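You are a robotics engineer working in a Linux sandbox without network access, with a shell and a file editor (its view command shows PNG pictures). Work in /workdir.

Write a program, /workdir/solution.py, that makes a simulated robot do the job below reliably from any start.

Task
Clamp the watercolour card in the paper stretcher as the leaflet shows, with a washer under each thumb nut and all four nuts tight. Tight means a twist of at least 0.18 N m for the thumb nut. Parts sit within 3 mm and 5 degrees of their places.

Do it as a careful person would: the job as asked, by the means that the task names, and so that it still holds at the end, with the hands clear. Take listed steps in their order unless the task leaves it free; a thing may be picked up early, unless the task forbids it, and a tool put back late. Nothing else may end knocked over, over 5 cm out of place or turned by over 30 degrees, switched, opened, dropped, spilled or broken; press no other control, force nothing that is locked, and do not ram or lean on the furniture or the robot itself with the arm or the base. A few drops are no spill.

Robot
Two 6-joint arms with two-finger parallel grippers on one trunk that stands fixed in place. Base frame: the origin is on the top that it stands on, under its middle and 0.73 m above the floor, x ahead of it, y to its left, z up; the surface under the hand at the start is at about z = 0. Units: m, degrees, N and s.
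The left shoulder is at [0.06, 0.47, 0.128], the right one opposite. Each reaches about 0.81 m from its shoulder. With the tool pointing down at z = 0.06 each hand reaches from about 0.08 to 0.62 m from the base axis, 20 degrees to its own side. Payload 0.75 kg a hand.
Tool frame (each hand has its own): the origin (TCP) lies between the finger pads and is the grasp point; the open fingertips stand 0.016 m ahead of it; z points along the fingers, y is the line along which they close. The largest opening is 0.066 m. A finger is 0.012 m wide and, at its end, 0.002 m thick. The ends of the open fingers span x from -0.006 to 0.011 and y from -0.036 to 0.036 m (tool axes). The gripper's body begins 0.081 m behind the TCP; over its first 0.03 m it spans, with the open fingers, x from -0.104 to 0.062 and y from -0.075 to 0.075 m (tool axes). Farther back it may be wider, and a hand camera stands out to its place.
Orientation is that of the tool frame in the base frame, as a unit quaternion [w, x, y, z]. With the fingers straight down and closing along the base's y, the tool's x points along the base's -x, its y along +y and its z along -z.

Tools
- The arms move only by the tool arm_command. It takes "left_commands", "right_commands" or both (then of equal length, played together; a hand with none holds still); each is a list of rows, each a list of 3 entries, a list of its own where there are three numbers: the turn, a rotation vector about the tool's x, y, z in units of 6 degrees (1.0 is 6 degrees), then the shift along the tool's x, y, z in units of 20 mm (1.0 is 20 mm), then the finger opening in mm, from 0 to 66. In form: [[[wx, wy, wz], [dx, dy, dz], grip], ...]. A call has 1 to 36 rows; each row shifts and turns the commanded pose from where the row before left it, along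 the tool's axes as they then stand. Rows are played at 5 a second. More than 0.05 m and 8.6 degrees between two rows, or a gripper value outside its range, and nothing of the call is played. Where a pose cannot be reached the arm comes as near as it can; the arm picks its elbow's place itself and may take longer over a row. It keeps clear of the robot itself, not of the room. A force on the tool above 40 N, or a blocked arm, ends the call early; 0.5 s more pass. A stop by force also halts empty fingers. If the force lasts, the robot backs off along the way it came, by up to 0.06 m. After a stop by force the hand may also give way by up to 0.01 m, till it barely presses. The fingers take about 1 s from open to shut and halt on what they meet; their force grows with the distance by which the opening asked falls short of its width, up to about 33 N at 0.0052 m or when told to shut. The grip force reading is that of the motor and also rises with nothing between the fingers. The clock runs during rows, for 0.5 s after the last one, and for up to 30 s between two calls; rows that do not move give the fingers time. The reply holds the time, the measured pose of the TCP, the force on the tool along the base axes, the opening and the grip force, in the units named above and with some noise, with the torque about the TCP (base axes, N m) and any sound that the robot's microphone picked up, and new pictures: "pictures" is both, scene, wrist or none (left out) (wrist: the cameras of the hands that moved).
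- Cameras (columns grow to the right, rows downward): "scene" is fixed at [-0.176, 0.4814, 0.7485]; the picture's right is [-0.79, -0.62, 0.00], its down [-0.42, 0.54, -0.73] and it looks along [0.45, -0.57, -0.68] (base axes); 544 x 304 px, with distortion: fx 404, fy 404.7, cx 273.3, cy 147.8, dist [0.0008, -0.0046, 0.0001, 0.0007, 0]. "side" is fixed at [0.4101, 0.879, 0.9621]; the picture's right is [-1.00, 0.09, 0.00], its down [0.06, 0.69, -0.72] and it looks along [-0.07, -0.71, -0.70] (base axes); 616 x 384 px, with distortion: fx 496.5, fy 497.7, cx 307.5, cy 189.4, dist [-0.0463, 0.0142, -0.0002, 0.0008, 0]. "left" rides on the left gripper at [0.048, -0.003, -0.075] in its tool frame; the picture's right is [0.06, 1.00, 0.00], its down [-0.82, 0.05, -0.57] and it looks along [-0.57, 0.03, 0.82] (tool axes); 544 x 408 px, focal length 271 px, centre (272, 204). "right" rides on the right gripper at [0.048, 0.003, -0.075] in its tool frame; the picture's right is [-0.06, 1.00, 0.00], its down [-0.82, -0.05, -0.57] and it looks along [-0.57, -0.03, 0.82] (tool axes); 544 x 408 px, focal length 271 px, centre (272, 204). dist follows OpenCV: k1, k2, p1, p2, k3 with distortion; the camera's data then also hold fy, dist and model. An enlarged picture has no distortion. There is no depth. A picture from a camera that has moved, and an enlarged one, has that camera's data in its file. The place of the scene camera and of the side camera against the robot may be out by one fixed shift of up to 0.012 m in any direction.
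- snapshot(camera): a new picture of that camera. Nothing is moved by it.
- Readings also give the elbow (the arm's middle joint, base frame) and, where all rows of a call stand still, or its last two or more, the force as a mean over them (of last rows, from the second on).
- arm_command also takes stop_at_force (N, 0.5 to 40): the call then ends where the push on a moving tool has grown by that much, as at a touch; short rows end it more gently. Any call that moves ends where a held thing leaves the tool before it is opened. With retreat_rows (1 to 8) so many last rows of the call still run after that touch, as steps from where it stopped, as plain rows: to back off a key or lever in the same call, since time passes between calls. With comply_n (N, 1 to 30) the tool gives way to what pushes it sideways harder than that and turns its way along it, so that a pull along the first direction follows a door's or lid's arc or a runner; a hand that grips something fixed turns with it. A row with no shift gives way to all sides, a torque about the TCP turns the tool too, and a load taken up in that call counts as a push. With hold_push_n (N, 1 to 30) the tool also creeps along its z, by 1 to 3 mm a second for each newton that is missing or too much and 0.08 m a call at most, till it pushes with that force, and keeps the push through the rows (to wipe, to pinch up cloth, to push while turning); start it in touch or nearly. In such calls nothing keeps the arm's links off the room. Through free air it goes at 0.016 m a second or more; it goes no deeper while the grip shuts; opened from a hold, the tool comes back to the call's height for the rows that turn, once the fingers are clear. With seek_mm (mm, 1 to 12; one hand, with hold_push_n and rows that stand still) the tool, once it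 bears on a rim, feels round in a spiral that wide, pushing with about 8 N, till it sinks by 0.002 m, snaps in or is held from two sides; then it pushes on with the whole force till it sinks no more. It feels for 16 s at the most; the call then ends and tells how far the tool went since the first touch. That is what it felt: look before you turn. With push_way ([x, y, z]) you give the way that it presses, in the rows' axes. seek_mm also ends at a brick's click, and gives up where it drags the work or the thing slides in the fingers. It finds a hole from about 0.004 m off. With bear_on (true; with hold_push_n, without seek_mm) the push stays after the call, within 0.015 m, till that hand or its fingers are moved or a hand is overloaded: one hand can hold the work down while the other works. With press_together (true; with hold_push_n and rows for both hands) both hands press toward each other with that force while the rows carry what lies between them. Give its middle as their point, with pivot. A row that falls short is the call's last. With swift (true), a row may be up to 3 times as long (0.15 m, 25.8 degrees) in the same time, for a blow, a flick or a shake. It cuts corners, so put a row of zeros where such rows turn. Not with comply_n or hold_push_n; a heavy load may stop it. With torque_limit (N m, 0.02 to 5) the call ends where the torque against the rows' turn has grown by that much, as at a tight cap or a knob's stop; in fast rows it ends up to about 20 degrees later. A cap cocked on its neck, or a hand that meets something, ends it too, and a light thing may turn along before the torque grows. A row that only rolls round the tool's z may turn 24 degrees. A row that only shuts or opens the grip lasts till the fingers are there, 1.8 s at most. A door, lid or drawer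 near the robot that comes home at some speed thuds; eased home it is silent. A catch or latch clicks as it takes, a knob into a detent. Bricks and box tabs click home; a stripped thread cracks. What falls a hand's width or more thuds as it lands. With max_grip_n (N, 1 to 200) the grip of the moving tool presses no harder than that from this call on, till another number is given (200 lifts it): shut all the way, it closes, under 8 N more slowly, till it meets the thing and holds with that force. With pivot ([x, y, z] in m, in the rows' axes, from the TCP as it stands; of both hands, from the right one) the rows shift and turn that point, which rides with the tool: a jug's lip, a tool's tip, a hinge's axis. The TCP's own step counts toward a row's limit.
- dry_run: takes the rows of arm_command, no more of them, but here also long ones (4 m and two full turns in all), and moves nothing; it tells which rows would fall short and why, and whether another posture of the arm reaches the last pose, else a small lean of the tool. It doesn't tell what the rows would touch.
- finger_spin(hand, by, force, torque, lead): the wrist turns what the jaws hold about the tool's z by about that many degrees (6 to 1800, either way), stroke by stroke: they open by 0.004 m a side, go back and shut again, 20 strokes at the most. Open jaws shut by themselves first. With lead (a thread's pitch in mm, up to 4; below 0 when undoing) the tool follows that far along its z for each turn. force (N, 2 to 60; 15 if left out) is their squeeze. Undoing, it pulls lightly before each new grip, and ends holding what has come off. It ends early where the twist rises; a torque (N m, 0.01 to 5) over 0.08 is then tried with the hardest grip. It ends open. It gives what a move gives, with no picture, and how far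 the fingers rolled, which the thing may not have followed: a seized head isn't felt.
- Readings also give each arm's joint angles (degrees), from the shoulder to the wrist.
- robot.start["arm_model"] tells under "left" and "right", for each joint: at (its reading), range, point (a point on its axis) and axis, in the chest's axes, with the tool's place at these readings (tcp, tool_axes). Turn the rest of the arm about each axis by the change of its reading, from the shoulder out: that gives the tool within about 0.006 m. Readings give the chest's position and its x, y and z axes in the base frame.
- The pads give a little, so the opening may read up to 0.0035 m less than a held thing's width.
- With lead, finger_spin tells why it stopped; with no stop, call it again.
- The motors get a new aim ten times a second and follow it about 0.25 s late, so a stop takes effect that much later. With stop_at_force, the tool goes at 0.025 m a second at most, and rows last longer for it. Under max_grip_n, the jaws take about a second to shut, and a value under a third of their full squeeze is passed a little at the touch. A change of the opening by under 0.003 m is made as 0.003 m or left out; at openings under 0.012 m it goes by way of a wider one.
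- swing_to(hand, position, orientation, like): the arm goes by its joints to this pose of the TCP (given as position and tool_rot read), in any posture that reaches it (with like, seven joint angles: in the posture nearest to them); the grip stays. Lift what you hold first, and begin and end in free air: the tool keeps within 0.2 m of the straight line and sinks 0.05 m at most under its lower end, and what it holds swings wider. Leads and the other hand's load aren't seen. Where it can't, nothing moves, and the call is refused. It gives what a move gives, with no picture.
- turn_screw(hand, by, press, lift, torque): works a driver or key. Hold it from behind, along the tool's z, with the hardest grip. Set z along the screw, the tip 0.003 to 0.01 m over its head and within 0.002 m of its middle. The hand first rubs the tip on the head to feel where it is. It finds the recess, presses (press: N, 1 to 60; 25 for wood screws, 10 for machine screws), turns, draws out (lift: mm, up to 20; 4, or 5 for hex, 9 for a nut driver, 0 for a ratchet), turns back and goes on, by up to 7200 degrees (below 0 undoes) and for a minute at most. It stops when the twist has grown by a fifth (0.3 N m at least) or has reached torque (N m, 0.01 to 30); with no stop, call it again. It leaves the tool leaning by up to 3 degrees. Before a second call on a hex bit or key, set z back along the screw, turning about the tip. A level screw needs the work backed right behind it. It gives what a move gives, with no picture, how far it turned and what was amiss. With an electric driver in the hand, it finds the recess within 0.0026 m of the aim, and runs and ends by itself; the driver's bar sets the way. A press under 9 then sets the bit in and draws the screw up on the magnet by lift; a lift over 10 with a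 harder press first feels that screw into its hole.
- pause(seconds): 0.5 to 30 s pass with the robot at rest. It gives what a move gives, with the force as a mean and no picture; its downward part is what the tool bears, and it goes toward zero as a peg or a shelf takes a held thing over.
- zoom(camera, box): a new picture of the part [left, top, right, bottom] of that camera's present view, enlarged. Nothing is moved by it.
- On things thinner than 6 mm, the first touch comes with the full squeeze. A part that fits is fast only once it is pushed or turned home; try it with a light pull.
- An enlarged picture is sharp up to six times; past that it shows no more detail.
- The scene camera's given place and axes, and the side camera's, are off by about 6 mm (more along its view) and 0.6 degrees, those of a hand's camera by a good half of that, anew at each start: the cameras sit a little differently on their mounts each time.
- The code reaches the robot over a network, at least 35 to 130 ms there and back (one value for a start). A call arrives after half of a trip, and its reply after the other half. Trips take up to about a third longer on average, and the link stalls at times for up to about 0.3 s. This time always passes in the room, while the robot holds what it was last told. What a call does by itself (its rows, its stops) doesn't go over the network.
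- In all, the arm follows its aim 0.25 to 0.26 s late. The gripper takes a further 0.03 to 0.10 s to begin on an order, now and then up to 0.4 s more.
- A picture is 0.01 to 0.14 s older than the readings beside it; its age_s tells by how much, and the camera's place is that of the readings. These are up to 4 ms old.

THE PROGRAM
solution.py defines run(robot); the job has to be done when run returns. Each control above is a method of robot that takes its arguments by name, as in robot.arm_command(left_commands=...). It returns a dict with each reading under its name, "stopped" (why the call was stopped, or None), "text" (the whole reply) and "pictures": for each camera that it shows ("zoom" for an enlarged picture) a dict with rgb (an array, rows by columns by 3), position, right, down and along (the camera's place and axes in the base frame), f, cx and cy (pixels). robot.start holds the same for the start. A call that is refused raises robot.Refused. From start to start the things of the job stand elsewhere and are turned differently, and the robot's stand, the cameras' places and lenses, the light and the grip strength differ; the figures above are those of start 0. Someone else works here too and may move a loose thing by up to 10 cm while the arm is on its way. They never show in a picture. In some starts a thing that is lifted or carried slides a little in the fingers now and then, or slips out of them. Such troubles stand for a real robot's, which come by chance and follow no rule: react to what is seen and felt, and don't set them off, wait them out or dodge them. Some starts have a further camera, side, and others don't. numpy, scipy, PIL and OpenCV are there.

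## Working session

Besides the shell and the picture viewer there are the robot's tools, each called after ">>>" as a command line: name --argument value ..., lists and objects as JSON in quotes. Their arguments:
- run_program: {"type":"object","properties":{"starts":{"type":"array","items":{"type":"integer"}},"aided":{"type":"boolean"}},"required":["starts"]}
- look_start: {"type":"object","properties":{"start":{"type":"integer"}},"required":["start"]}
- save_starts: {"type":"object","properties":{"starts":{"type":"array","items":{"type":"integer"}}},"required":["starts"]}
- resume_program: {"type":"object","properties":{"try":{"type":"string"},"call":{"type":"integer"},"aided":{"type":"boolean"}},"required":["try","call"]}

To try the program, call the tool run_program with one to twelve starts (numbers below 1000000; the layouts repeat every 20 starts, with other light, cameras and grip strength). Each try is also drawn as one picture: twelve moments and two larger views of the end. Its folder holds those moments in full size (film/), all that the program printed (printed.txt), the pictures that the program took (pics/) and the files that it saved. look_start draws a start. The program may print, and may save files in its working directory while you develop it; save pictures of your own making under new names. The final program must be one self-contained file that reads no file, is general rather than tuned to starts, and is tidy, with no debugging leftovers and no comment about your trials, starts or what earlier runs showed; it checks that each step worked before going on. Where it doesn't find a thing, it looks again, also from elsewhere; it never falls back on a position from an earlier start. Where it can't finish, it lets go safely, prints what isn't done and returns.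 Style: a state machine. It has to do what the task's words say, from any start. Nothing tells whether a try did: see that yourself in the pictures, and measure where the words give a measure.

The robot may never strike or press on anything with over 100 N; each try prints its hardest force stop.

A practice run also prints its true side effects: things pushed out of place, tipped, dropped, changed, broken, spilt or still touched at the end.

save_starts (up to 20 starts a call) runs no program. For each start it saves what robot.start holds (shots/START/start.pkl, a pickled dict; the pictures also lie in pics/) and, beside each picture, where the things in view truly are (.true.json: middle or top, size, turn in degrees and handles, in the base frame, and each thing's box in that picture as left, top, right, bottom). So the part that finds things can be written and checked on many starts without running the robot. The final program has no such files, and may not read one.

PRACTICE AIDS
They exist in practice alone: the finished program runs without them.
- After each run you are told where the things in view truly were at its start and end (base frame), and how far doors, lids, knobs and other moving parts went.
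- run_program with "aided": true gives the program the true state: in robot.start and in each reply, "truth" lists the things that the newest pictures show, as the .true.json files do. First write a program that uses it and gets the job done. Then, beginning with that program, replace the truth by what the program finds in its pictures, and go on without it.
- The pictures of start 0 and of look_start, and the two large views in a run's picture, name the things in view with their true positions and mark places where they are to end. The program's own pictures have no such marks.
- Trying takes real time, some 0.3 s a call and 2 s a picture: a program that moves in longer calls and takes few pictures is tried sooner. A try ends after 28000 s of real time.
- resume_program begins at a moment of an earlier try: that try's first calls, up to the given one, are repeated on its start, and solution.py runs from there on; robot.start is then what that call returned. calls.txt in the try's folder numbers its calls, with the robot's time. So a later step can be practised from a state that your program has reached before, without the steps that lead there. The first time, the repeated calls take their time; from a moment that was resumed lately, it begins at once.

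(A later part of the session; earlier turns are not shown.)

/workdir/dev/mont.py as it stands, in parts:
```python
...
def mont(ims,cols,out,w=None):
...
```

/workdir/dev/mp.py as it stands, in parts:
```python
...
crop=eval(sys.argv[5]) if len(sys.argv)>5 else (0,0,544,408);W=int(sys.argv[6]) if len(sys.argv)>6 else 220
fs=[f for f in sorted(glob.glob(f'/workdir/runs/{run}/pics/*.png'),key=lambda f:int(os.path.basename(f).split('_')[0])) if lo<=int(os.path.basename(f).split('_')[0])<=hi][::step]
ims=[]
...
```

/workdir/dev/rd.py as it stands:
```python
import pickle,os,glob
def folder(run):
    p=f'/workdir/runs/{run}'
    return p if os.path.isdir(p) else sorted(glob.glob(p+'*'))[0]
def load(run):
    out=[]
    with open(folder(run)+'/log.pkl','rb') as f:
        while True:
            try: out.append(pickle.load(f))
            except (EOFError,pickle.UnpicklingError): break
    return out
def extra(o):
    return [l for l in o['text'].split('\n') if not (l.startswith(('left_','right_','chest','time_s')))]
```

>>> run_program --starts '[221,223,225,227,229,231,234,235,236,239]' --aided false

```text
start 221: the program ran to its end; ended at 2150 s after 970 calls; force stops 0; side effects: none; picture: runs/035_start221/film.png
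truly, at the start (base frame, m): watercolour card middle [0.42, 0.172, 0.041], turned -90.0 degrees; long clamp bar middle [0.36, -0.293, 0.02], turned 0.0 degrees; short clamp bar middle [0.314, -0.395, 0.02], turned -170.0 degrees; long clamp bar middle [0.422, -0.532, 0.014], turned 179.0 degrees; short clamp bar middle [0.36, -0.473, 0.02], turned 0.0 degrees; washer middle [0.3, 0.257, 0.022], turned -90.0 degrees; washer middle [0.3, 0.2, 0.022], turned -90.0 degrees; washer middle [0.3, 0.143, 0.022], turned -90.0 degrees; washer middle [0.3, 0.086, 0.022], turned -90.0 degrees; thumb nut middle [0.154, 0.093, 0.008], turned 13.0 degrees; thumb nut middle [0.184, 0.128, 0.012], turned -91.0 degrees; thumb nut middle [0.156, 0.247, 0.008], turned 20.0 degrees; thumb nut middle [0.186, -0.199, 0.012], turned -80.0 degrees; stretcher base middle [0.36, -0.108, 0.041], turned -90.0 degrees; stretcher parts board middle [0.36, -0.108, 0.02], turned -90.0 degrees; brush handle middle [0.33, 0.367, 0.053], turned -90.0 degrees
truly, at the end (base frame, m): watercolour card middle [0.36, -0.107, 0.035], turned -89.0 degrees; long clamp bar middle [0.277, -0.109, 0.044], turned 91.0 degrees; short clamp bar middle [0.362, -0.221, 0.044], turned -179.0 degrees; long clamp bar middle [0.442, -0.105, 0.044], turned -89.0 degrees; short clamp bar middle [0.359, 0.007, 0.044], turned 1.0 degrees; washer middle [0.443, -0.219, 0.054], turned -175.0 degrees; washer middle [0.279, -0.222, 0.054], turned -129.0 degrees; washer middle [0.44, 0.008, 0.054], turned -73.0 degrees; washer middle [0.276, 0.005, 0.054], turned -100.0 degrees; thumb nut middle [0.276, 0.005, 0.064], turned -5.0 degrees; thumb nut middle [0.279, -0.221, 0.064], turned 159.0 degrees; thumb nut middle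 [0.44, 0.007, 0.064], turned 11.0 degrees; thumb nut middle [0.443, -0.219, 0.064], turned 37.0 degrees; brush handle middle [0.33, 0.367, 0.053], turned -90.0 degrees; water pot middle [0.33, 0.447, 0.036], turned -90.0 degrees; brush head middle [0.25, 0.367, 0.041], turned -90.0 degrees
The card is clamped, and all four thumb nuts are tight.

start 223: the program ran to its end; ended at 1980 s after 886 calls; force stops 0; side effects: none; picture: runs/035_start223/film.png
truly, at the start (base frame, m): watercolour card middle [0.42, 0.222, 0.041], turned -90.0 degrees; long clamp bar middle [0.36, -0.243, 0.02], turned 0.0 degrees; short clamp bar middle [0.36, -0.363, 0.02], turned 0.0 degrees; long clamp bar middle [0.36, -0.303, 0.02], turned 0.0 degrees; short clamp bar middle [0.354, -0.438, 0.02], turned 6.0 degrees; washer middle [0.3, 0.307, 0.022], turned -90.0 degrees; washer middle [0.3, 0.25, 0.022], turned -90.0 degrees; washer middle [0.3, 0.193, 0.022], turned -90.0 degrees; washer middle [0.3, 0.136, 0.022], turned -90.0 degrees; thumb nut middle [0.171, 0.274, 0.008], turned 37.0 degrees; thumb nut middle [0.221, -0.026, 0.02], turned -147.0 degrees; thumb nut middle [0.149, 0.168, 0.008], turned -117.0 degrees; thumb nut middle [0.468, 0.103, 0.02], turned 119.0 degrees; stretcher base middle [0.36, -0.058, 0.041], turned -90.0 degrees; stretcher parts board middle [0.36, -0.058, 0.02], turned -90.0 degrees; brush handle middle [0.33, 0.417, 0.053], turned -90.0 degrees
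truly, at the end (base frame, m): watercolour card middle [0.359, -0.058, 0.035], turned -92.0 degrees; long clamp bar middle [0.277, -0.057, 0.044], turned 89.0 degrees; short clamp bar middle [0.357, -0.172, 0.044], turned -1.0 degrees; long clamp bar middle [0.442, -0.061, 0.044], turned 89.0 degrees; short clamp bar middle [0.362, 0.055, 0.044], turned 178.0 degrees; washer middle [0.438, -0.173, 0.054], turned 37.0 degrees; washer middle [0.275, -0.169, 0.054], turned -99.0 degrees; washer middle [0.444, 0.053, 0.054], turned -72.0 degrees; washer middle [0.279, 0.057, 0.054], turned -88.0 degrees; thumb nut middle [0.439, -0.173, 0.064], turned 7.0 degrees; thumb nut middle [0.275, -0.169, 0.064], turned 101.0 degrees; thumb nut middle [0.443, 0.053, 0.064], turned 5.0 degrees; thumb nut middle [0.279, 0.057, 0.064], turned 76.0 degrees; brush handle middle [0.33, 0.417, 0.053], turned -90.0 degrees; brush head middle [0.25, 0.417, 0.041], turned -90.0 degrees; water pot middle [0.33, 0.497, 0.036], turned -90.0 degrees
The card is clamped, and all four thumb nuts are tight.

start 225: the program ran to its end; ended at 1980 s after 880 calls; force stops 0; side effects: none; picture: runs/035_start225/film.png
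truly, at the start (base frame, m): watercolour card middle [0.42, 0.172, 0.041], turned -90.0 degrees; long clamp bar middle [0.36, -0.293, 0.02], turned 0.0 degrees; short clamp bar middle [0.36, -0.413, 0.02], turned 0.0 degrees; long clamp bar middle [0.36, -0.353, 0.02], turned 0.0 degrees; short clamp bar middle [0.388, -0.521, 0.02], turned 42.0 degrees; washer middle [0.3, 0.257, 0.022], turned -90.0 degrees; washer middle [0.3, 0.2, 0.022], turned -90.0 degrees; washer middle [0.3, 0.143, 0.022], turned -90.0 degrees; washer middle [0.3, 0.086, 0.022], turned -90.0 degrees; thumb nut middle [0.209, 0.133, 0.02], turned -47.0 degrees; thumb nut middle [0.155, 0.041, 0.008], turned 69.0 degrees; thumb nut middle [0.179, -0.033, 0.008], turned 162.0 degrees; thumb nut middle [0.229, -0.006, 0.02], turned 48.0 degrees; stretcher base middle [0.36, -0.108, 0.041], turned -90.0 degrees; stretcher parts board middle [0.36, -0.108, 0.02], turned -90.0 degrees; brush handle middle [0.33, 0.367, 0.053], turned -90.0 degrees
truly, at the end (base frame, m): watercolour card middle [0.359, -0.108, 0.035], turned -89.0 degrees; long clamp bar middle [0.276, -0.11, 0.044], turned 91.0 degrees; short clamp bar middle [0.361, -0.221, 0.044], turned 1.0 degrees; long clamp bar middle [0.441, -0.106, 0.044], turned 91.0 degrees; short clamp bar middle [0.356, 0.005, 0.044], turned -179.0 degrees; washer middle [0.279, -0.222, 0.054], turned -136.0 degrees; washer middle [0.442, -0.219, 0.054], turned -151.0 degrees; washer middle [0.438, 0.006, 0.054], turned -83.0 degrees; washer middle [0.274, 0.004, 0.054], turned -91.0 degrees; thumb nut middle [0.438, 0.007, 0.064], turned -43.0 degrees; thumb nut middle [0.274, 0.004, 0.064], turned 11.0 degrees; thumb nut middle [0.443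, -0.219, 0.064], turned 42.0 degrees; thumb nut middle [0.279, -0.222, 0.064], turned -25.0 degrees; brush handle middle [0.33, 0.367, 0.053], turned -90.0 degrees; brush head middle [0.25, 0.367, 0.041], turned -90.0 degrees; water pot lid middle [0.25, 0.447, 0.018], turned -90.0 degrees
The card is clamped, and all four thumb nuts are tight.

start 227: the program ran to its end; ended at 1937 s after 922 calls; force stops 0; side effects: none; picture: runs/035_start227/film.png
truly, at the start (base frame, m): watercolour card middle [0.42, 0.222, 0.041], turned -90.0 degrees; long clamp bar middle [0.408, -0.235, 0.02], turned -5.0 degrees; short clamp bar middle [0.36, -0.363, 0.02], turned 0.0 degrees; long clamp bar middle [0.36, -0.303, 0.02], turned 0.0 degrees; short clamp bar middle [0.4, -0.478, 0.018], turned 40.0 degrees; washer middle [0.3, 0.307, 0.022], turned -90.0 degrees; washer middle [0.3, 0.25, 0.022], turned -90.0 degrees; washer middle [0.3, 0.193, 0.022], turned -90.0 degrees; washer middle [0.3, 0.136, 0.022], turned -90.0 degrees; thumb nut middle [0.227, -0.019, 0.02], turned -56.0 degrees; thumb nut middle [0.172, -0.021, 0.008], turned 101.0 degrees; thumb nut middle [0.381, 0.101, 0.02], turned -102.0 degrees; thumb nut middle [0.156, 0.262, 0.008], turned -32.0 degrees; stretcher base middle [0.36, -0.058, 0.041], turned -90.0 degrees; stretcher parts board middle [0.36, -0.058, 0.02], turned -90.0 degrees; brush handle middle [0.33, 0.417, 0.053], turned -90.0 degrees
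truly, at the end (base frame, m): watercolour card middle [0.358, -0.059, 0.035], turned -90.0 degrees; long clamp bar middle [0.277, -0.058, 0.044], turned 90.0 degrees; short clamp bar middle [0.36, -0.172, 0.044], turned 0.0 degrees; long clamp bar middle [0.441, -0.058, 0.044], turned 90.0 degrees; short clamp bar middle [0.359, 0.055, 0.044], turned -180.0 degrees; washer middle [0.441, -0.171, 0.054], turned -173.0 degrees; washer middle [0.277, -0.172, 0.054], turned -89.0 degrees; washer middle [0.44, 0.055, 0.054], turned -91.0 degrees; washer middle [0.277, 0.054, 0.054], turned -89.0 degrees; thumb nut middle [0.276, 0.054, 0.064], turned -157.0 degrees; thumb nut middle [0.441, -0.171, 0.064], turned 43.0 degrees; thumb nut middle [0.44, 0.055, 0.064], turned -13.0 degrees; thumb nut middle [0.277, -0.172, 0.064], turned 93.0 degrees; brush handle middle [0.33, 0.417, 0.053], turned -90.0 degrees; brush head middle [0.25, 0.417, 0.041], turned -90.0 degrees; water pot middle [0.33, 0.497, 0.036], turned -90.0 degrees
The card is clamped, and all four thumb nuts are tight.

start 229: the program ran to its end; ended at 2184 s after 1003 calls; force stops 0; side effects: none; picture: runs/035_start229/film.png
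truly, at the start (base frame, m): watercolour card middle [0.42, 0.172, 0.041], turned -90.0 degrees; long clamp bar middle [0.36, -0.293, 0.02], turned 0.0 degrees; short clamp bar middle [0.467, -0.401, 0.02], turned -176.0 degrees; long clamp bar middle [0.36, -0.353, 0.02], turned 0.0 degrees; short clamp bar middle [0.322, -0.541, 0.017], turned 74.0 degrees; washer middle [0.3, 0.257, 0.022], turned -90.0 degrees; washer middle [0.3, 0.2, 0.022], turned -90.0 degrees; washer middle [0.3, 0.143, 0.022], turned -90.0 degrees; washer middle [0.3, 0.086, 0.022], turned -90.0 degrees; thumb nut middle [0.246, 0.163, 0.02], turned 5.0 degrees; thumb nut middle [0.171, 0.272, 0.008], turned 121.0 degrees; thumb nut middle [0.184, 0.025, 0.012], turned 85.0 degrees; thumb nut middle [0.186, -0.053, 0.012], turned -91.0 degrees; stretcher base middle [0.36, -0.108, 0.041], turned -90.0 degrees; stretcher parts board middle [0.36, -0.108, 0.02], turned -90.0 degrees; brush handle middle [0.33, 0.367, 0.053], turned -90.0 degrees
truly, at the end (base frame, m): watercolour card middle [0.358, -0.108, 0.035], turned -90.0 degrees; long clamp bar middle [0.276, -0.108, 0.044], turned 90.0 degrees; short clamp bar middle [0.359, -0.221, 0.044], turned 180.0 degrees; long clamp bar middle [0.441, -0.108, 0.044], turned 90.0 degrees; short clamp bar middle [0.359, 0.005, 0.044], turned 180.0 degrees; washer middle [0.276, -0.221, 0.054], turned -125.0 degrees; washer middle [0.44, -0.222, 0.054], turned 174.0 degrees; washer middle [0.441, 0.004, 0.054], turned -58.0 degrees; washer middle [0.277, 0.005, 0.054], turned -66.0 degrees; thumb nut middle [0.44, 0.005, 0.064], turned -2.0 degrees; thumb nut middle [0.276, -0.221, 0.064], turned 30.0 degrees; thumb nut middle [0.276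, 0.005, 0.064], turned -36.0 degrees; thumb nut middle [0.44, -0.221, 0.064], turned 136.0 degrees; brush handle middle [0.33, 0.367, 0.053], turned -90.0 degrees; water pot middle [0.33, 0.447, 0.036], turned -90.0 degrees; brush head middle [0.25, 0.367, 0.041], turned -90.0 degrees
The card is clamped, and all four thumb nuts are tight.

start 231: the program ran to its end; ended at 2171 s after 951 calls; force stops 0; side effects: none; picture: runs/035_start231/film.png
truly, at the start (base frame, m): watercolour card middle [0.42, 0.172, 0.041], turned -90.0 degrees; long clamp bar middle [0.18, -0.152, 0.01], turned 93.0 degrees; short clamp bar middle [0.36, -0.413, 0.02], turned 0.0 degrees; long clamp bar middle [0.36, -0.353, 0.02], turned 0.0 degrees; short clamp bar middle [0.384, -0.543, 0.014], turned 170.0 degrees; washer middle [0.3, 0.257, 0.022], turned -90.0 degrees; washer middle [0.3, 0.2, 0.022], turned -90.0 degrees; washer middle [0.3, 0.143, 0.022], turned -90.0 degrees; washer middle [0.3, 0.086, 0.022], turned -90.0 degrees; thumb nut middle [0.185, 0.259, 0.012], turned -86.0 degrees; thumb nut middle [0.189, 0.177, 0.01], turned 71.0 degrees; thumb nut middle [0.504, -0.03, 0.02], turned -74.0 degrees; thumb nut middle [0.232, 0.056, 0.02], turned 135.0 degrees; stretcher base middle [0.36, -0.108, 0.041], turned -90.0 degrees; stretcher parts board middle [0.36, -0.108, 0.02], turned -90.0 degrees; brush handle middle [0.33, 0.367, 0.053], turned -90.0 degrees
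truly, at the end (base frame, m): watercolour card middle [0.358, -0.11, 0.035], turned -90.0 degrees; long clamp bar middle [0.276, -0.108, 0.044], turned -90.0 degrees; short clamp bar middle [0.358, -0.223, 0.044], turned 0.0 degrees; long clamp bar middle [0.441, -0.11, 0.044], turned 90.0 degrees; short clamp bar middle [0.36, 0.004, 0.044], turned 180.0 degrees; washer middle [0.275, -0.222, 0.054], turned -164.0 degrees; washer middle [0.44, -0.224, 0.054], turned -142.0 degrees; washer middle [0.441, 0.003, 0.054], turned -86.0 degrees; washer middle [0.278, 0.004, 0.054], turned -101.0 degrees; thumb nut middle [0.441, 0.003, 0.064], turned 22.0 degrees; thumb nut middle [0.276, -0.222, 0.064], turned 64.0 degrees; thumb nut middle [0.44, -0.223, 0.064], turned 178.0 degrees; thumb nut middle [0.277, 0.004, 0.064], turned -46.0 degrees; brush handle middle [0.33, 0.367, 0.053], turned -90.0 degrees; water pot middle [0.33, 0.447, 0.036], turned -90.0 degrees; brush head middle [0.25, 0.367, 0.041], turned -90.0 degrees
The card is clamped, and all four thumb nuts are tight.

start 234: the program ran to its end; ended at 2388 s after 1149 calls; force stops 0; side effects: none; picture: runs/035_start234/film.png
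truly, at the start (base frame, m): watercolour card middle [0.42, 0.222, 0.041], turned -90.0 degrees; long clamp bar middle [0.36, -0.243, 0.02], turned 0.0 degrees; short clamp bar middle [0.329, -0.497, 0.008], turned 171.0 degrees; long clamp bar middle [0.35, -0.337, 0.02], turned 6.0 degrees; short clamp bar middle [0.283, -0.411, 0.02], turned -174.0 degrees; washer middle [0.3, 0.307, 0.022], turned -90.0 degrees; washer middle [0.3, 0.25, 0.022], turned -90.0 degrees; washer middle [0.3, 0.193, 0.022], turned -90.0 degrees; washer middle [0.3, 0.136, 0.022], turned -90.0 degrees; thumb nut middle [0.217, 0.153, 0.02], turned 1.0 degrees; thumb nut middle [0.502, 0.044, 0.02], turned -101.0 degrees; thumb nut middle [0.189, 0.331, 0.01], turned -110.0 degrees; thumb nut middle [0.21, 0.107, 0.02], turned 150.0 degrees; stretcher base middle [0.36, -0.058, 0.041], turned -90.0 degrees; stretcher parts board middle [0.36, -0.058, 0.02], turned -90.0 degrees; stretcher leaflet middle [0.647, 0.019, 0.133], turned -90.0 degrees
truly, at the end (base frame, m): watercolour card middle [0.359, -0.059, 0.035], turned -91.0 degrees; long clamp bar middle [0.276, -0.059, 0.044], turned 89.0 degrees; short clamp bar middle [0.36, 0.054, 0.044], turned -1.0 degrees; long clamp bar middle [0.441, -0.06, 0.044], turned 89.0 degrees; short clamp bar middle [0.357, -0.173, 0.044], turned 180.0 degrees; washer middle [0.439, -0.173, 0.054], turned -108.0 degrees; washer middle [0.276, -0.172, 0.054], turned -97.0 degrees; washer middle [0.441, 0.053, 0.054], turned -94.0 degrees; washer middle [0.277, 0.054, 0.054], turned -106.0 degrees; thumb nut middle [0.276, -0.172, 0.064], turned -59.0 degrees; thumb nut middle [0.278, 0.054, 0.064], turned -171.0 degrees; thumb nut middle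 [0.44, -0.173, 0.064], turned -175.0 degrees; thumb nut middle [0.442, 0.053, 0.064], turned -147.0 degrees; brush handle middle [0.33, 0.417, 0.053], turned -90.0 degrees; brush head middle [0.25, 0.417, 0.041], turned -90.0 degrees; water pot middle [0.33, 0.497, 0.036], turned -90.0 degrees
The card is clamped, and all four thumb nuts are tight.

start 235: the program ran to its end; ended at 2574 s after 1202 calls; force stops 0; side effects: none; picture: runs/035_start235/film.png
truly, at the start (base frame, m): watercolour card middle [0.42, 0.222, 0.041], turned -90.0 degrees; long clamp bar middle [0.409, -0.489, 0.015], turned -171.0 degrees; short clamp bar middle [0.339, -0.38, 0.02], turned -180.0 degrees; long clamp bar middle [0.296, -0.301, 0.02], turned -2.0 degrees; short clamp bar middle [0.36, -0.423, 0.02], turned 0.0 degrees; washer middle [0.3, 0.307, 0.022], turned -90.0 degrees; washer middle [0.3, 0.25, 0.022], turned -90.0 degrees; washer middle [0.3, 0.193, 0.022], turned -90.0 degrees; washer middle [0.3, 0.136, 0.022], turned -90.0 degrees; thumb nut middle [0.493, 0.1, 0.02], turned -65.0 degrees; thumb nut middle [0.159, 0.241, 0.008], turned 177.0 degrees; thumb nut middle [0.184, 0.06, 0.008], turned 80.0 degrees; thumb nut middle [0.162, 0.175, 0.008], turned -144.0 degrees; stretcher base middle [0.36, -0.058, 0.041], turned -90.0 degrees; stretcher parts board middle [0.36, -0.058, 0.02], turned -90.0 degrees; brush handle middle [0.33, 0.417, 0.053], turned -90.0 degrees
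truly, at the end (base frame, m): watercolour card middle [0.358, -0.059, 0.035], turned -91.0 degrees; long clamp bar middle [0.441, -0.059, 0.044], turned -90.0 degrees; short clamp bar middle [0.359, -0.173, 0.044], turned 180.0 degrees; long clamp bar middle [0.276, -0.059, 0.044], turned 90.0 degrees; short clamp bar middle [0.359, 0.054, 0.044], turned 180.0 degrees; washer middle [0.276, -0.172, 0.054], turned -129.0 degrees; washer middle [0.44, -0.173, 0.054], turned -118.0 degrees; washer middle [0.44, 0.053, 0.054], turned -92.0 degrees; washer middle [0.277, 0.053, 0.054], turned -83.0 degrees; thumb nut middle [0.441, 0.053, 0.064], turned 58.0 degrees; thumb nut middle [0.276, -0.172, 0.064], turned 90.0 degrees; thumb nut middle [0.277, 0.054, 0.064], turned -24.0 degrees; thumb nut middle [0.44, -0.173, 0.064], turned 169.0 degrees; brush handle middle [0.33, 0.417, 0.053], turned -90.0 degrees; brush head middle [0.25, 0.417, 0.041], turned -90.0 degrees; water pot middle [0.33, 0.497, 0.036], turned -90.0 degrees
The card is clamped, and all four thumb nuts are tight.

start 236: the program ran to its end; ended at 1937 s after 884 calls; force stops 0; side effects: none; picture: runs/035_start236/film.png
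truly, at the start (base frame, m): watercolour card middle [0.42, 0.222, 0.041], turned -90.0 degrees; long clamp bar middle [0.36, -0.243, 0.02], turned 0.0 degrees; short clamp bar middle [0.36, -0.363, 0.02], turned 0.0 degrees; long clamp bar middle [0.36, -0.303, 0.02], turned 0.0 degrees; short clamp bar middle [0.331, -0.5, 0.008], turned 173.0 degrees; washer middle [0.3, 0.307, 0.022], turned -90.0 degrees; washer middle [0.3, 0.25, 0.022], turned -90.0 degrees; washer middle [0.3, 0.193, 0.022], turned -90.0 degrees; washer middle [0.3, 0.136, 0.022], turned -90.0 degrees; thumb nut middle [0.242, 0.206, 0.02], turned 29.0 degrees; thumb nut middle [0.163, -0.054, 0.008], turned 54.0 degrees; thumb nut middle [0.187, -0.106, 0.01], turned -149.0 degrees; thumb nut middle [0.212, 0.092, 0.02], turned -77.0 degrees; brush handle middle [0.33, 0.417, 0.053], turned -90.0 degrees; stretcher base middle [0.36, -0.058, 0.041], turned -90.0 degrees; brush head middle [0.25, 0.417, 0.041], turned -90.0 degrees
truly, at the end (base frame, m): watercolour card middle [0.359, -0.055, 0.035], turned -91.0 degrees; long clamp bar middle [0.276, -0.056, 0.044], turned 90.0 degrees; short clamp bar middle [0.359, -0.17, 0.044], turned 0.0 degrees; long clamp bar middle [0.441, -0.055, 0.044], turned 90.0 degrees; short clamp bar middle [0.359, 0.057, 0.044], turned 0.0 degrees; washer middle [0.44, -0.169, 0.054], turned -128.0 degrees; washer middle [0.441, 0.057, 0.054], turned -90.0 degrees; washer middle [0.276, 0.057, 0.054], turned -86.0 degrees; thumb nut middle [0.44, 0.057, 0.064], turned 20.0 degrees; thumb nut middle [0.44, -0.169, 0.064], turned -62.0 degrees; thumb nut middle [0.276, -0.169, 0.064], turned 164.0 degrees; thumb nut middle [0.276, 0.057, 0.064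], turned -160.0 degrees; brush handle middle [0.33, 0.417, 0.053], turned -90.0 degrees; brush head middle [0.25, 0.417, 0.041], turned -90.0 degrees; water pot middle [0.33, 0.497, 0.036], turned -90.0 degrees; water pot lid middle [0.25, 0.497, 0.018], turned -90.0 degrees
The card is clamped, and all four thumb nuts are tight.

start 239: the program ran to its end; ended at 1961 s after 897 calls; force stops 0; side effects: none; picture: runs/035_start239/film.png
truly, at the start (base frame, m): watercolour card middle [0.42, 0.172, 0.041], turned -90.0 degrees; long clamp bar middle [0.36, -0.293, 0.02], turned 0.0 degrees; short clamp bar middle [0.451, -0.512, 0.02], turned 90.0 degrees; long clamp bar middle [0.36, -0.353, 0.02], turned 0.0 degrees; short clamp bar middle [0.314, -0.457, 0.02], turned 2.0 degrees; washer middle [0.3, 0.257, 0.022], turned -90.0 degrees; washer middle [0.3, 0.2, 0.022], turned -90.0 degrees; washer middle [0.3, 0.143, 0.022], turned -90.0 degrees; washer middle [0.3, 0.086, 0.022], turned -90.0 degrees; thumb nut middle [0.178, 0.146, 0.008], turned 172.0 degrees; thumb nut middle [0.216, 0.248, 0.02], turned 78.0 degrees; thumb nut middle [0.219, -0.042, 0.02], turned -160.0 degrees; thumb nut middle [0.141, 0.241, 0.008], turned 116.0 degrees; stretcher base middle [0.36, -0.108, 0.041], turned -90.0 degrees; brush handle middle [0.33, 0.367, 0.053], turned -90.0 degrees; stretcher parts board middle [0.36, -0.108, 0.02], turned -90.0 degrees
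truly, at the end (base frame, m): watercolour card middle [0.358, -0.109, 0.035], turned -91.0 degrees; long clamp bar middle [0.277, -0.109, 0.044], turned 89.0 degrees; short clamp bar middle [0.36, 0.004, 0.044], turned 180.0 degrees; long clamp bar middle [0.441, -0.11, 0.044], turned 89.0 degrees; short clamp bar middle [0.358, -0.223, 0.044], turned -1.0 degrees; washer middle [0.276, -0.221, 0.054], turned 23.0 degrees; washer middle [0.44, -0.223, 0.054], turned 22.0 degrees; washer middle [0.442, 0.003, 0.054], turned -71.0 degrees; washer middle [0.278, 0.004, 0.054], turned -86.0 degrees; thumb nut middle [0.278, 0.005, 0.064], turned 29.0 degrees; thumb nut middle [0.44, -0.223, 0.064], turned -20.0 degrees; thumb nut middle [0.276, -0.221, 0.064], turned -149.0 degrees; thumb nut middle [0.442, 0.003, 0.064], turned 157.0 degrees; brush handle middle [0.33, 0.367, 0.053], turned -90.0 degrees; water pot middle [0.33, 0.447, 0.036], turned -90.0 degrees; brush head middle [0.25, 0.367, 0.041], turned -90.0 degrees
The card is clamped, and all four thumb nuts are tight.
```

```bash
cd /workdir && for d in runs/035_start*; do echo "== $d $(wc -l < $d/calls.txt) calls; left the tool: $(grep -c 'left the tool' $d/calls.txt); torque stops: $(grep -c 'torque grew' $d/calls.txt); other stops: $(grep -i 'stopped' $d/calls.txt | grep -vc 'left the tool\|torque grew'); refused $(grep -ci refused $d/calls.txt)"; done; head -3 runs/035_start235/calls.txt | cut -c1-200; grep -h "left the tool" runs/035_start*/calls.txt | cut -c1-220; ls runs/035_start236/film | head -20
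```

```text
== runs/035_start221 970 calls; left the tool: 0; torque stops: 0; other stops: 0; refused 0
== runs/035_start223 886 calls; left the tool: 0; torque stops: 0; other stops: 0; refused 0
== runs/035_start225 880 calls; left the tool: 0; torque stops: 0; other stops: 0; refused 0
== runs/035_start227 922 calls; left the tool: 0; torque stops: 0; other stops: 0; refused 0
== runs/035_start229 1003 calls; left the tool: 0; torque stops: 0; other stops: 0; refused 0
== runs/035_start231 951 calls; left the tool: 0; torque stops: 0; other stops: 0; refused 0
== runs/035_start234 1149 calls; left the tool: 0; torque stops: 0; other stops: 0; refused 0
== runs/035_start235 1202 calls; left the tool: 0; torque stops: 0; other stops: 0; refused 0
== runs/035_start236 884 calls; left the tool: 0; torque stops: 0; other stops: 0; refused 0
== runs/035_start239 897 calls; left the tool: 0; torque stops: 0; other stops: 0; refused 0
1 1.9 s swing_to
2 5.0 s arm_command
3 5.8 s swing_to
00_0s.png
01_58s.png
02_97s.png
03_194s.png
04_304s.png
05_477s.png
06_657s.png
07_900s.png
08_1108s.png
09_1373s.png
10_1606s.png
11_1937s.png
```

View /workdir/runs/035_start236/film.png

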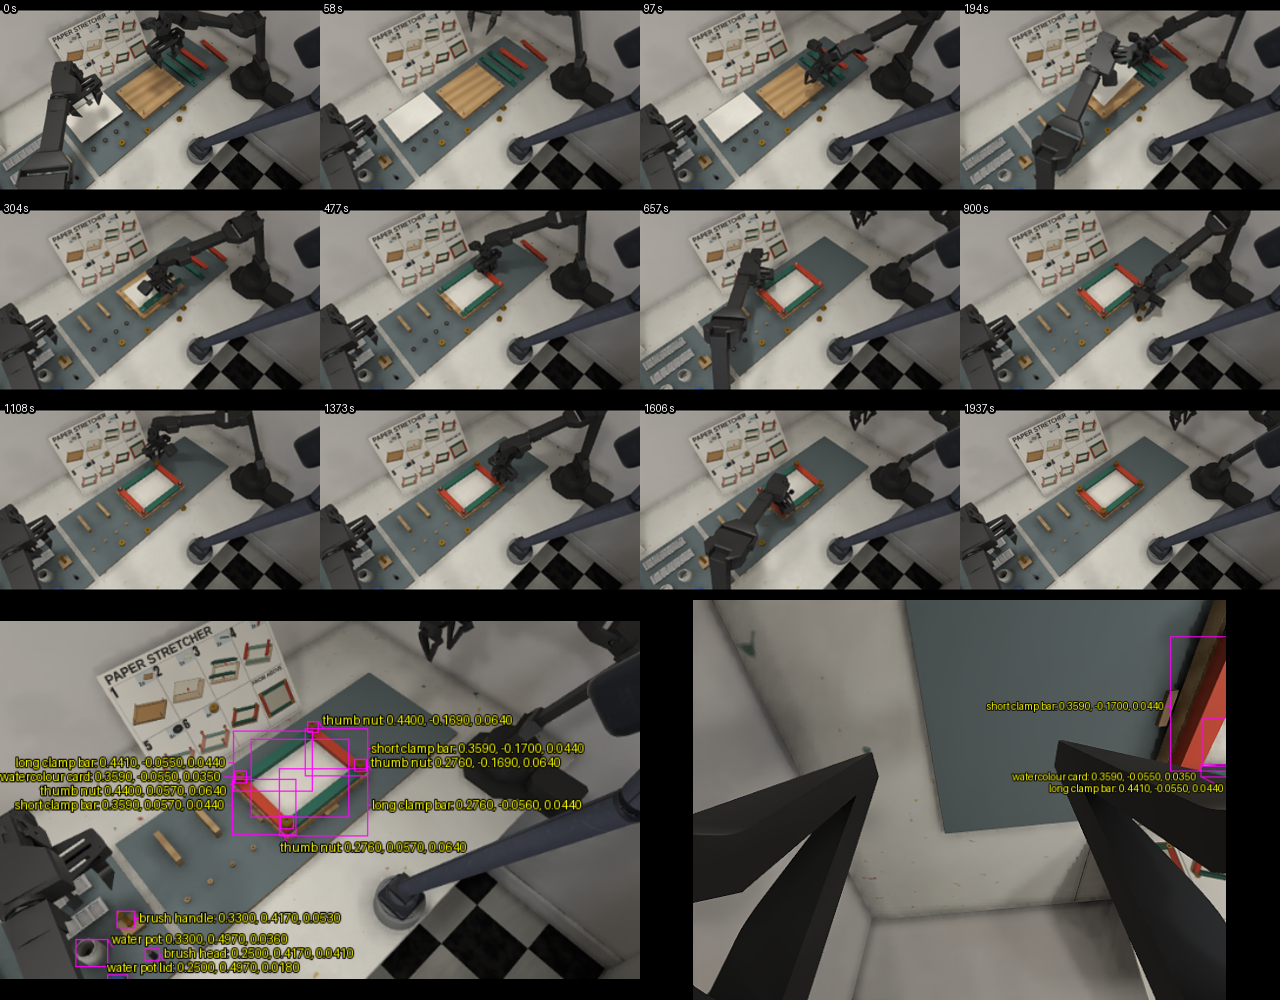

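```bash
cd /workdir && for d in runs/035_start*; do echo "$d: $(grep swing_to $d/calls.txt | awk '{printf "%s(%ds) ",$1,$2}')"; done; ls runs/035_start235 ; ls runs/035_start235/pics | wc -l; ls runs/035_start235/pics | grep png | sed -n '1p;10p;20p;30p;40p'; tail -5 runs/035_start235/printed.txt | cut -c1-200
```

```text
runs/035_start221: 1(2s) 3(5s) 472(1119s) 616(1456s) 772(1768s) 919(2063s) 
runs/035_start223: 1(2s) 3(6s) 464(1071s) 575(1313s) 713(1590s) 872(1952s) 
runs/035_start225: 1(2s) 3(6s) 466(1090s) 583(1349s) 716(1630s) 860(1930s) 
runs/035_start227: 1(1s) 3(5s) 107(317s) 461(1028s) 595(1300s) 779(1630s) 905(1907s) 
runs/035_start229: 1(2s) 3(6s) 548(1227s) 714(1582s) 843(1848s) 978(2140s) 
runs/035_start231: 1(2s) 3(6s) 208(577s) 215(607s) 516(1223s) 644(1493s) 766(1769s) 931(2122s) 
runs/035_start234: 1(2s) 3(7s) 485(1068s) 658(1407s) 840(1771s) 868(1826s) 1078(2270s) 
runs/035_start235: 1(1s) 3(5s) 635(1381s) 787(1674s) 936(1996s) 1012(2154s) 1187(2545s) 
runs/035_start236: 1(2s) 3(6s) 529(1165s) 640(1413s) 747(1654s) 859(1891s) 
runs/035_start239: 1(2s) 3(6s) 377(905s) 537(1195s) 644(1418s) 768(1689s) 881(1934s) 
calls.txt
film
film.png
pics
printed.txt
solution.py
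1582
000_left.png
012_left.png
032_right.png
049_left.png
068_right.png
The card is clamped, and all four thumb nuts are tight.
```

```bash
cd /workdir && cat runs/035_start227/pics/068_right.json 2>/dev/null | head -c 700; echo; sed -n 100,112p runs/035_start227/calls.txt; cat dev/mont.py | head -30; ls dev/t_*.py | tr '\n' ' '
```

```text
100 301.2 s arm_command
101 304.5 s arm_command
102 310.9 s arm_command
103 312.1 s arm_command
104 313.2 s arm_command
105 314.6 s arm_command
106 316.4 s arm_command
107 317.2 s swing_to
108 318.4 s arm_command
109 321.8 s arm_command
110 325.7 s arm_command
111 330.1 s arm_command
112 331.3 s arm_command
import sys,cv2,numpy as np
def mont(ims,cols,out,w=None):
    ims=[cv2.imread(i) if isinstance(i,str) else i for i in ims]
    if w: ims=[cv2.resize(i,(w,int(i.shape[0]*w/i.shape[1])),interpolation=cv2.INTER_AREA if w<i.shape[1] else cv2.INTER_CUBIC) for i in ims]
    H=max(i.shape[0] for i in ims);W=max(i.shape[1] for i in ims)
    rows=(len(ims)+cols-1)//cols
    M=np.zeros((rows*H,cols*W,3),np.uint8)
    for k,i in enumerate(ims):
        M[k//cols*H:k//cols*H+i.shape[0],k%cols*W:k%cols*W+i.shape[1]]=i
    cv2.imwrite(out,M)
if __name__=='__main__':
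    mont(sys.argv[4:],int(sys.argv[2]),sys.argv[1],int(sys.argv[3]) or None)
dev/t_acc.py dev/t_base.py dev/t_base2.py dev/t_c2.py dev/t_cal.py dev/t_calls.py dev/t_card.py dev/t_card2.py dev/t_cardmove.py dev/t_cardraw.py dev/t_chain.py dev/t_chan.py dev/t_chan2.py dev/t_check.py dev/t_cj.py dev/t_cmd.py dev/t_col.py dev/t_dabs.py dev/t_err.py dev/t_find.py dev/t_fing.py dev/t_fix.py dev/t_fric.py dev/t_gain.py dev/t_lay.py dev/t_leaf.py dev/t_leaf2.py dev/t_meas.py dev/t_meas2.py dev/t_mem.py dev/t_mem2.py dev/t_moves.py dev/t_near.py dev/t_nfit.py dev/t_nfit2.py dev/t_noise.py dev/t_npale.py dev/t_nut.py dev/t_nutdim.py dev/t_nutr.py dev/t_oor.py dev/t_pics.py dev/t_plan.py dev/t_q.py dev/t_q2.py dev/t_q3.py dev/t_q4.py dev/t_recal.py dev/t_route.py dev/t_seats.py dev/t_shove.py dev/t_side.py dev/t_stops.py dev/t_stray.py dev/t_surv.py dev/t_tint.py dev/t_tr.py dev/t_turns.py dev/t_w.py dev/t_w113.py dev/t_w2.py dev/t_walk.py dev/t_wash.py dev/t_wash0.py dev/t_wash1.py dev/t_wgrip.py dev/t_wstud.py dev/t_wstud2.py dev/t_wtilt.py dev/t_zero.py 
```

```bash
cd /workdir && f=$(ls runs/035_start227/pics/*.json | sed -n 60p); echo $f; cat $f | tr -d ' \n' | head -c 600; echo; cat dev/t_pics.py | head -30; cat dev/t_calls.py | head -20
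```

```text
runs/035_start227/pics/090_right.json
{"position":[0.3341,-0.0933,0.1238],"right":[-0.8462,0.5326,-0.0185],"down":[0.4228,0.6921,0.5849],"along":[0.3244,0.4871,-0.8109],"f":271.2,"cx":272.0,"cy":204.0,"age_s":0.028}
"""t_pics.py run n0 [crop] calls..."""
from off import *
run=sys.argv[1];L=load(run);n0=int(sys.argv[2]);ims=[];a=sys.argv[3:];crop=a[0]=='crop';a=a[crop:]
for i in map(int,a):
    o=with_rgb(run,i-n0,L[i-n0][2])
    for c,p in (o.get('pictures') or {}).items():
        im=np.ascontiguousarray(p['rgb'][...,::-1])
        if crop: im=cv2.resize(im[50:250,152:392],None,fx=2,fy=2,interpolation=cv2.INTER_CUBIC)
        label(im,f'{i} {c}');ims.append(im)
    print(i,L[i-n0][0],o['stopped'],'gap',o.get('left_finger_gap'),o.get('right_finger_gap'))
save(ims,min(len(ims),3 if len(ims)<10 else 4),400 if len(ims)<10 else 320)
import sys; sys.path.insert(0,'/workdir/dev')
from rd import load
from dbg import *
run,n0,a,b=sys.argv[1],int(sys.argv[2]),int(sys.argv[3]),int(sys.argv[4])
L=load(run)
for i in range(a,b+1):
    name,k,o=L[i-n0]
    h='left' if 'left_commands' in k or k.get('hand')=='left' else 'right'
    rows=k.get(h+'_commands')
    s=''
    if rows: s='rows %d rot %s sh %s g %.0f'%(len(rows),(6*np.sum([r[0] for r in rows],0)).round(1),(20*np.sum([r[1] for r in rows],0)).round(1),rows[-1][2])
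    print(i,h[0],name,s,{x:y for x,y in k.items() if x in('torque_limit','max_grip_n','stop_at_force')},'| p',(1000*np.array(o[h+'_position'])).round(1),'q6',o[h+'_joint angles'][-1],'gap %.1f'%(1000*o[h+'_finger_gap']),'F',o[h+'_force'],'T',o[h+'_ft_torque'][2],(o['stopped'] or '')[:70],[(t['centre'],t['yaw'],t['tilt']) for t in o.get('truth') or [] if t['name']=='thumb nut' and t['centre'][2]>.05])
```

```bash
cd /workdir && cat > dev/t_fin.py <<'EOF'
"""t_fin.py run a b [step]: montage of a final-build run's pictures a..b with camera places"""
import sys,glob,json,os,cv2,numpy as np
sys.path.insert(0,'/workdir/dev')
from mont import mont
run,a,b=sys.argv[1],int(sys.argv[2]),int(sys.argv[3]);st=int(sys.argv[4]) if len(sys.argv)>4 else 1
F=sorted((int(os.path.basename(f).split('_')[0]),f) for f in glob.glob(f'/workdir/runs/{run}/pics/*.png'))
print(len(F),'pictures, last',F[-1][0])
ims=[]
for n,f in [x for x in F if a<=x[0]<=b][::st]:
    im=cv2.imread(f);j=json.load(open(f[:-3]+'json'))
    cv2.putText(im,'%d %s %s'%(n,f.split('_')[-1][0],(1000*np.array(j['position'])).round().astype(int)),(5,28),0,0.9,(0,255,255),2)
    ims.append(im)
mont(ims,5,'/workdir/dev/out.png',260)
EOF
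python3 dev/t_fin.py 035_start227 76 98
```

```text
583 pictures, last 982
```

View /workdir/dev/out.png

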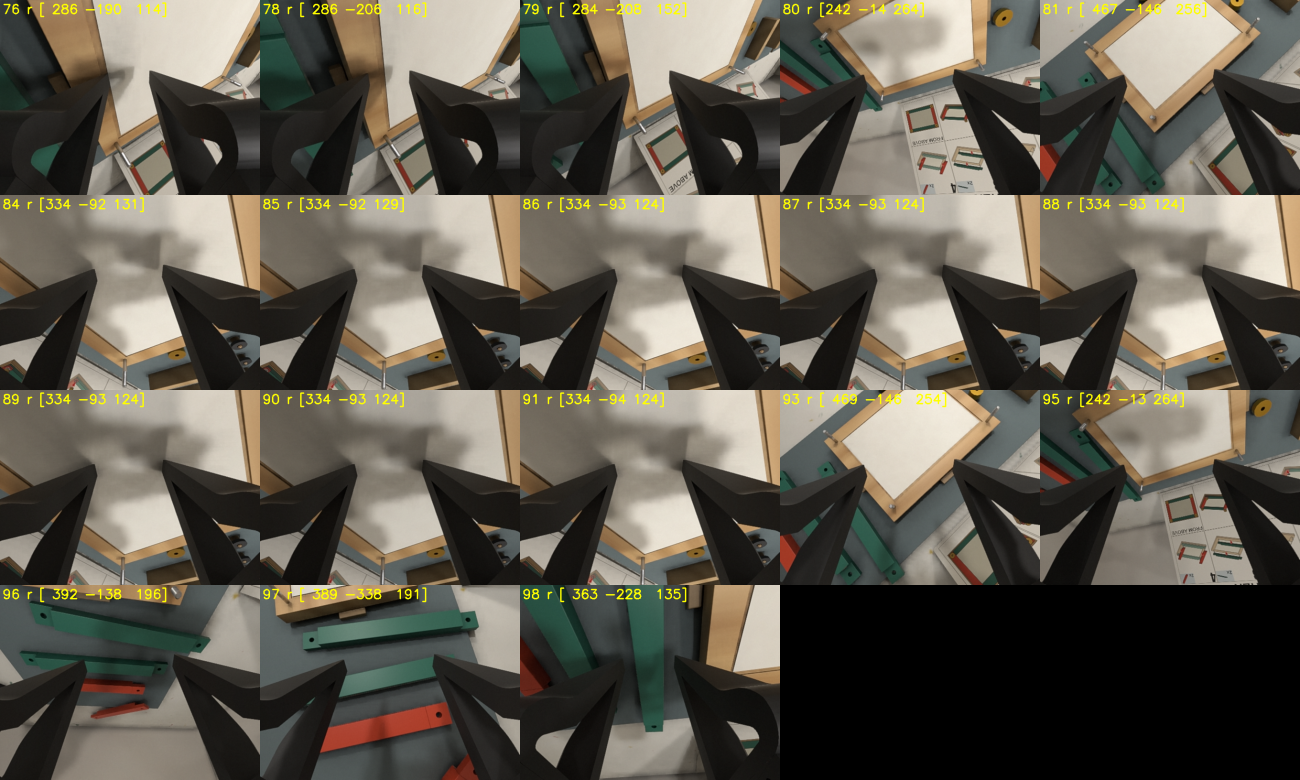

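```bash
cd /workdir && cat > dev/t_fin2.py <<'EOF'
"""t_fin2.py run:a:b ...: one row of up to 7 pictures for each span"""
import sys,glob,json,os,cv2,numpy as np
sys.path.insert(0,'/workdir/dev')
from mont import mont
ims=[]
for s in sys.argv[1:]:
    run,a,b=s.split(':');a,b=int(a),int(b)
    F=sorted((int(os.path.basename(f).split('_')[0]),f) for f in glob.glob(f'/workdir/runs/{run}/pics/*.png'))
    print(run,len(F),'pictures, last',F[-1][0])
    row=[]
    for n,f in [x for x in F if a<=x[0]<=b]:
        im=cv2.imread(f);j=json.load(open(f[:-3]+'json'))
        cv2.putText(im,'%s %d %s %s'%(run[-3:],n,f.split('_')[-1][0],(1000*np.array(j['position'])).round().astype(int)),(5,28),0,0.9,(0,255,255),2)
        row.append(im)
    ims+=row+[np.zeros_like(row[0])]*(-len(row)%6)
mont(ims,6,'/workdir/dev/out.png',230)
EOF
python3 dev/t_fin2.py 035_start227:103:120 035_start231:212:236
```

```text
035_start227 583 pictures, last 982
035_start231 569 pictures, last 1014
```

View /workdir/dev/out.png

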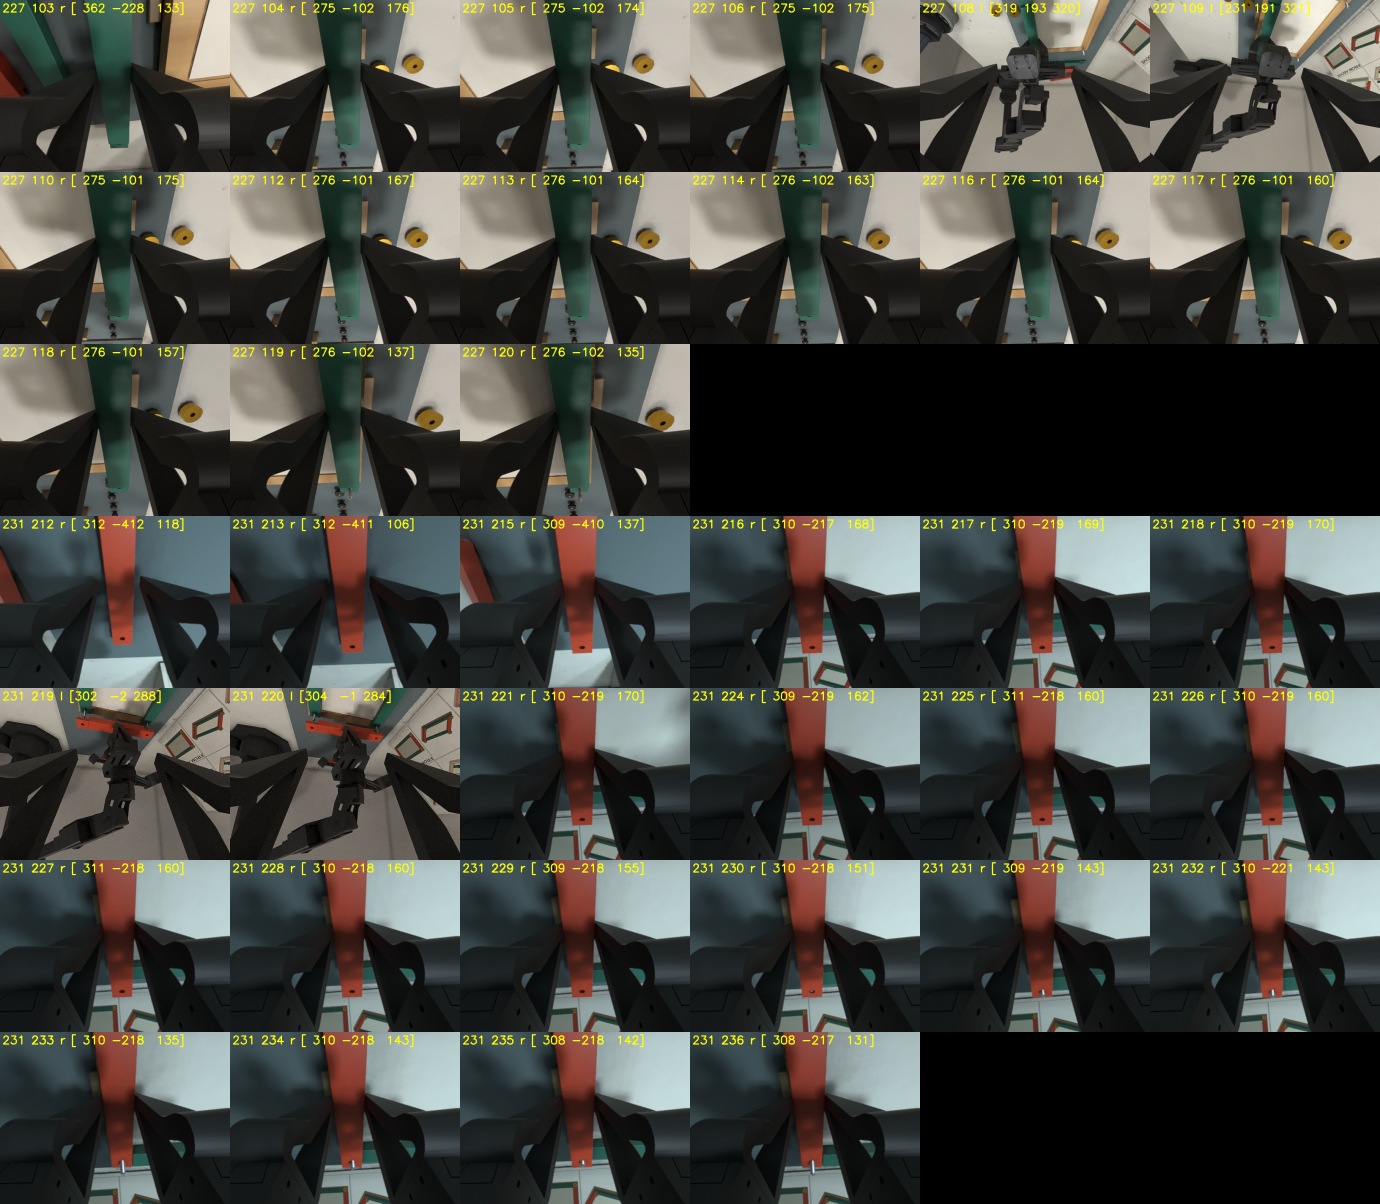

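```bash
cd /workdir && python3 dev/t_fin2.py 035_start227:121:140 035_start231:240:268
```

```text
035_start227 583 pictures, last 982
035_start231 569 pictures, last 1014
```

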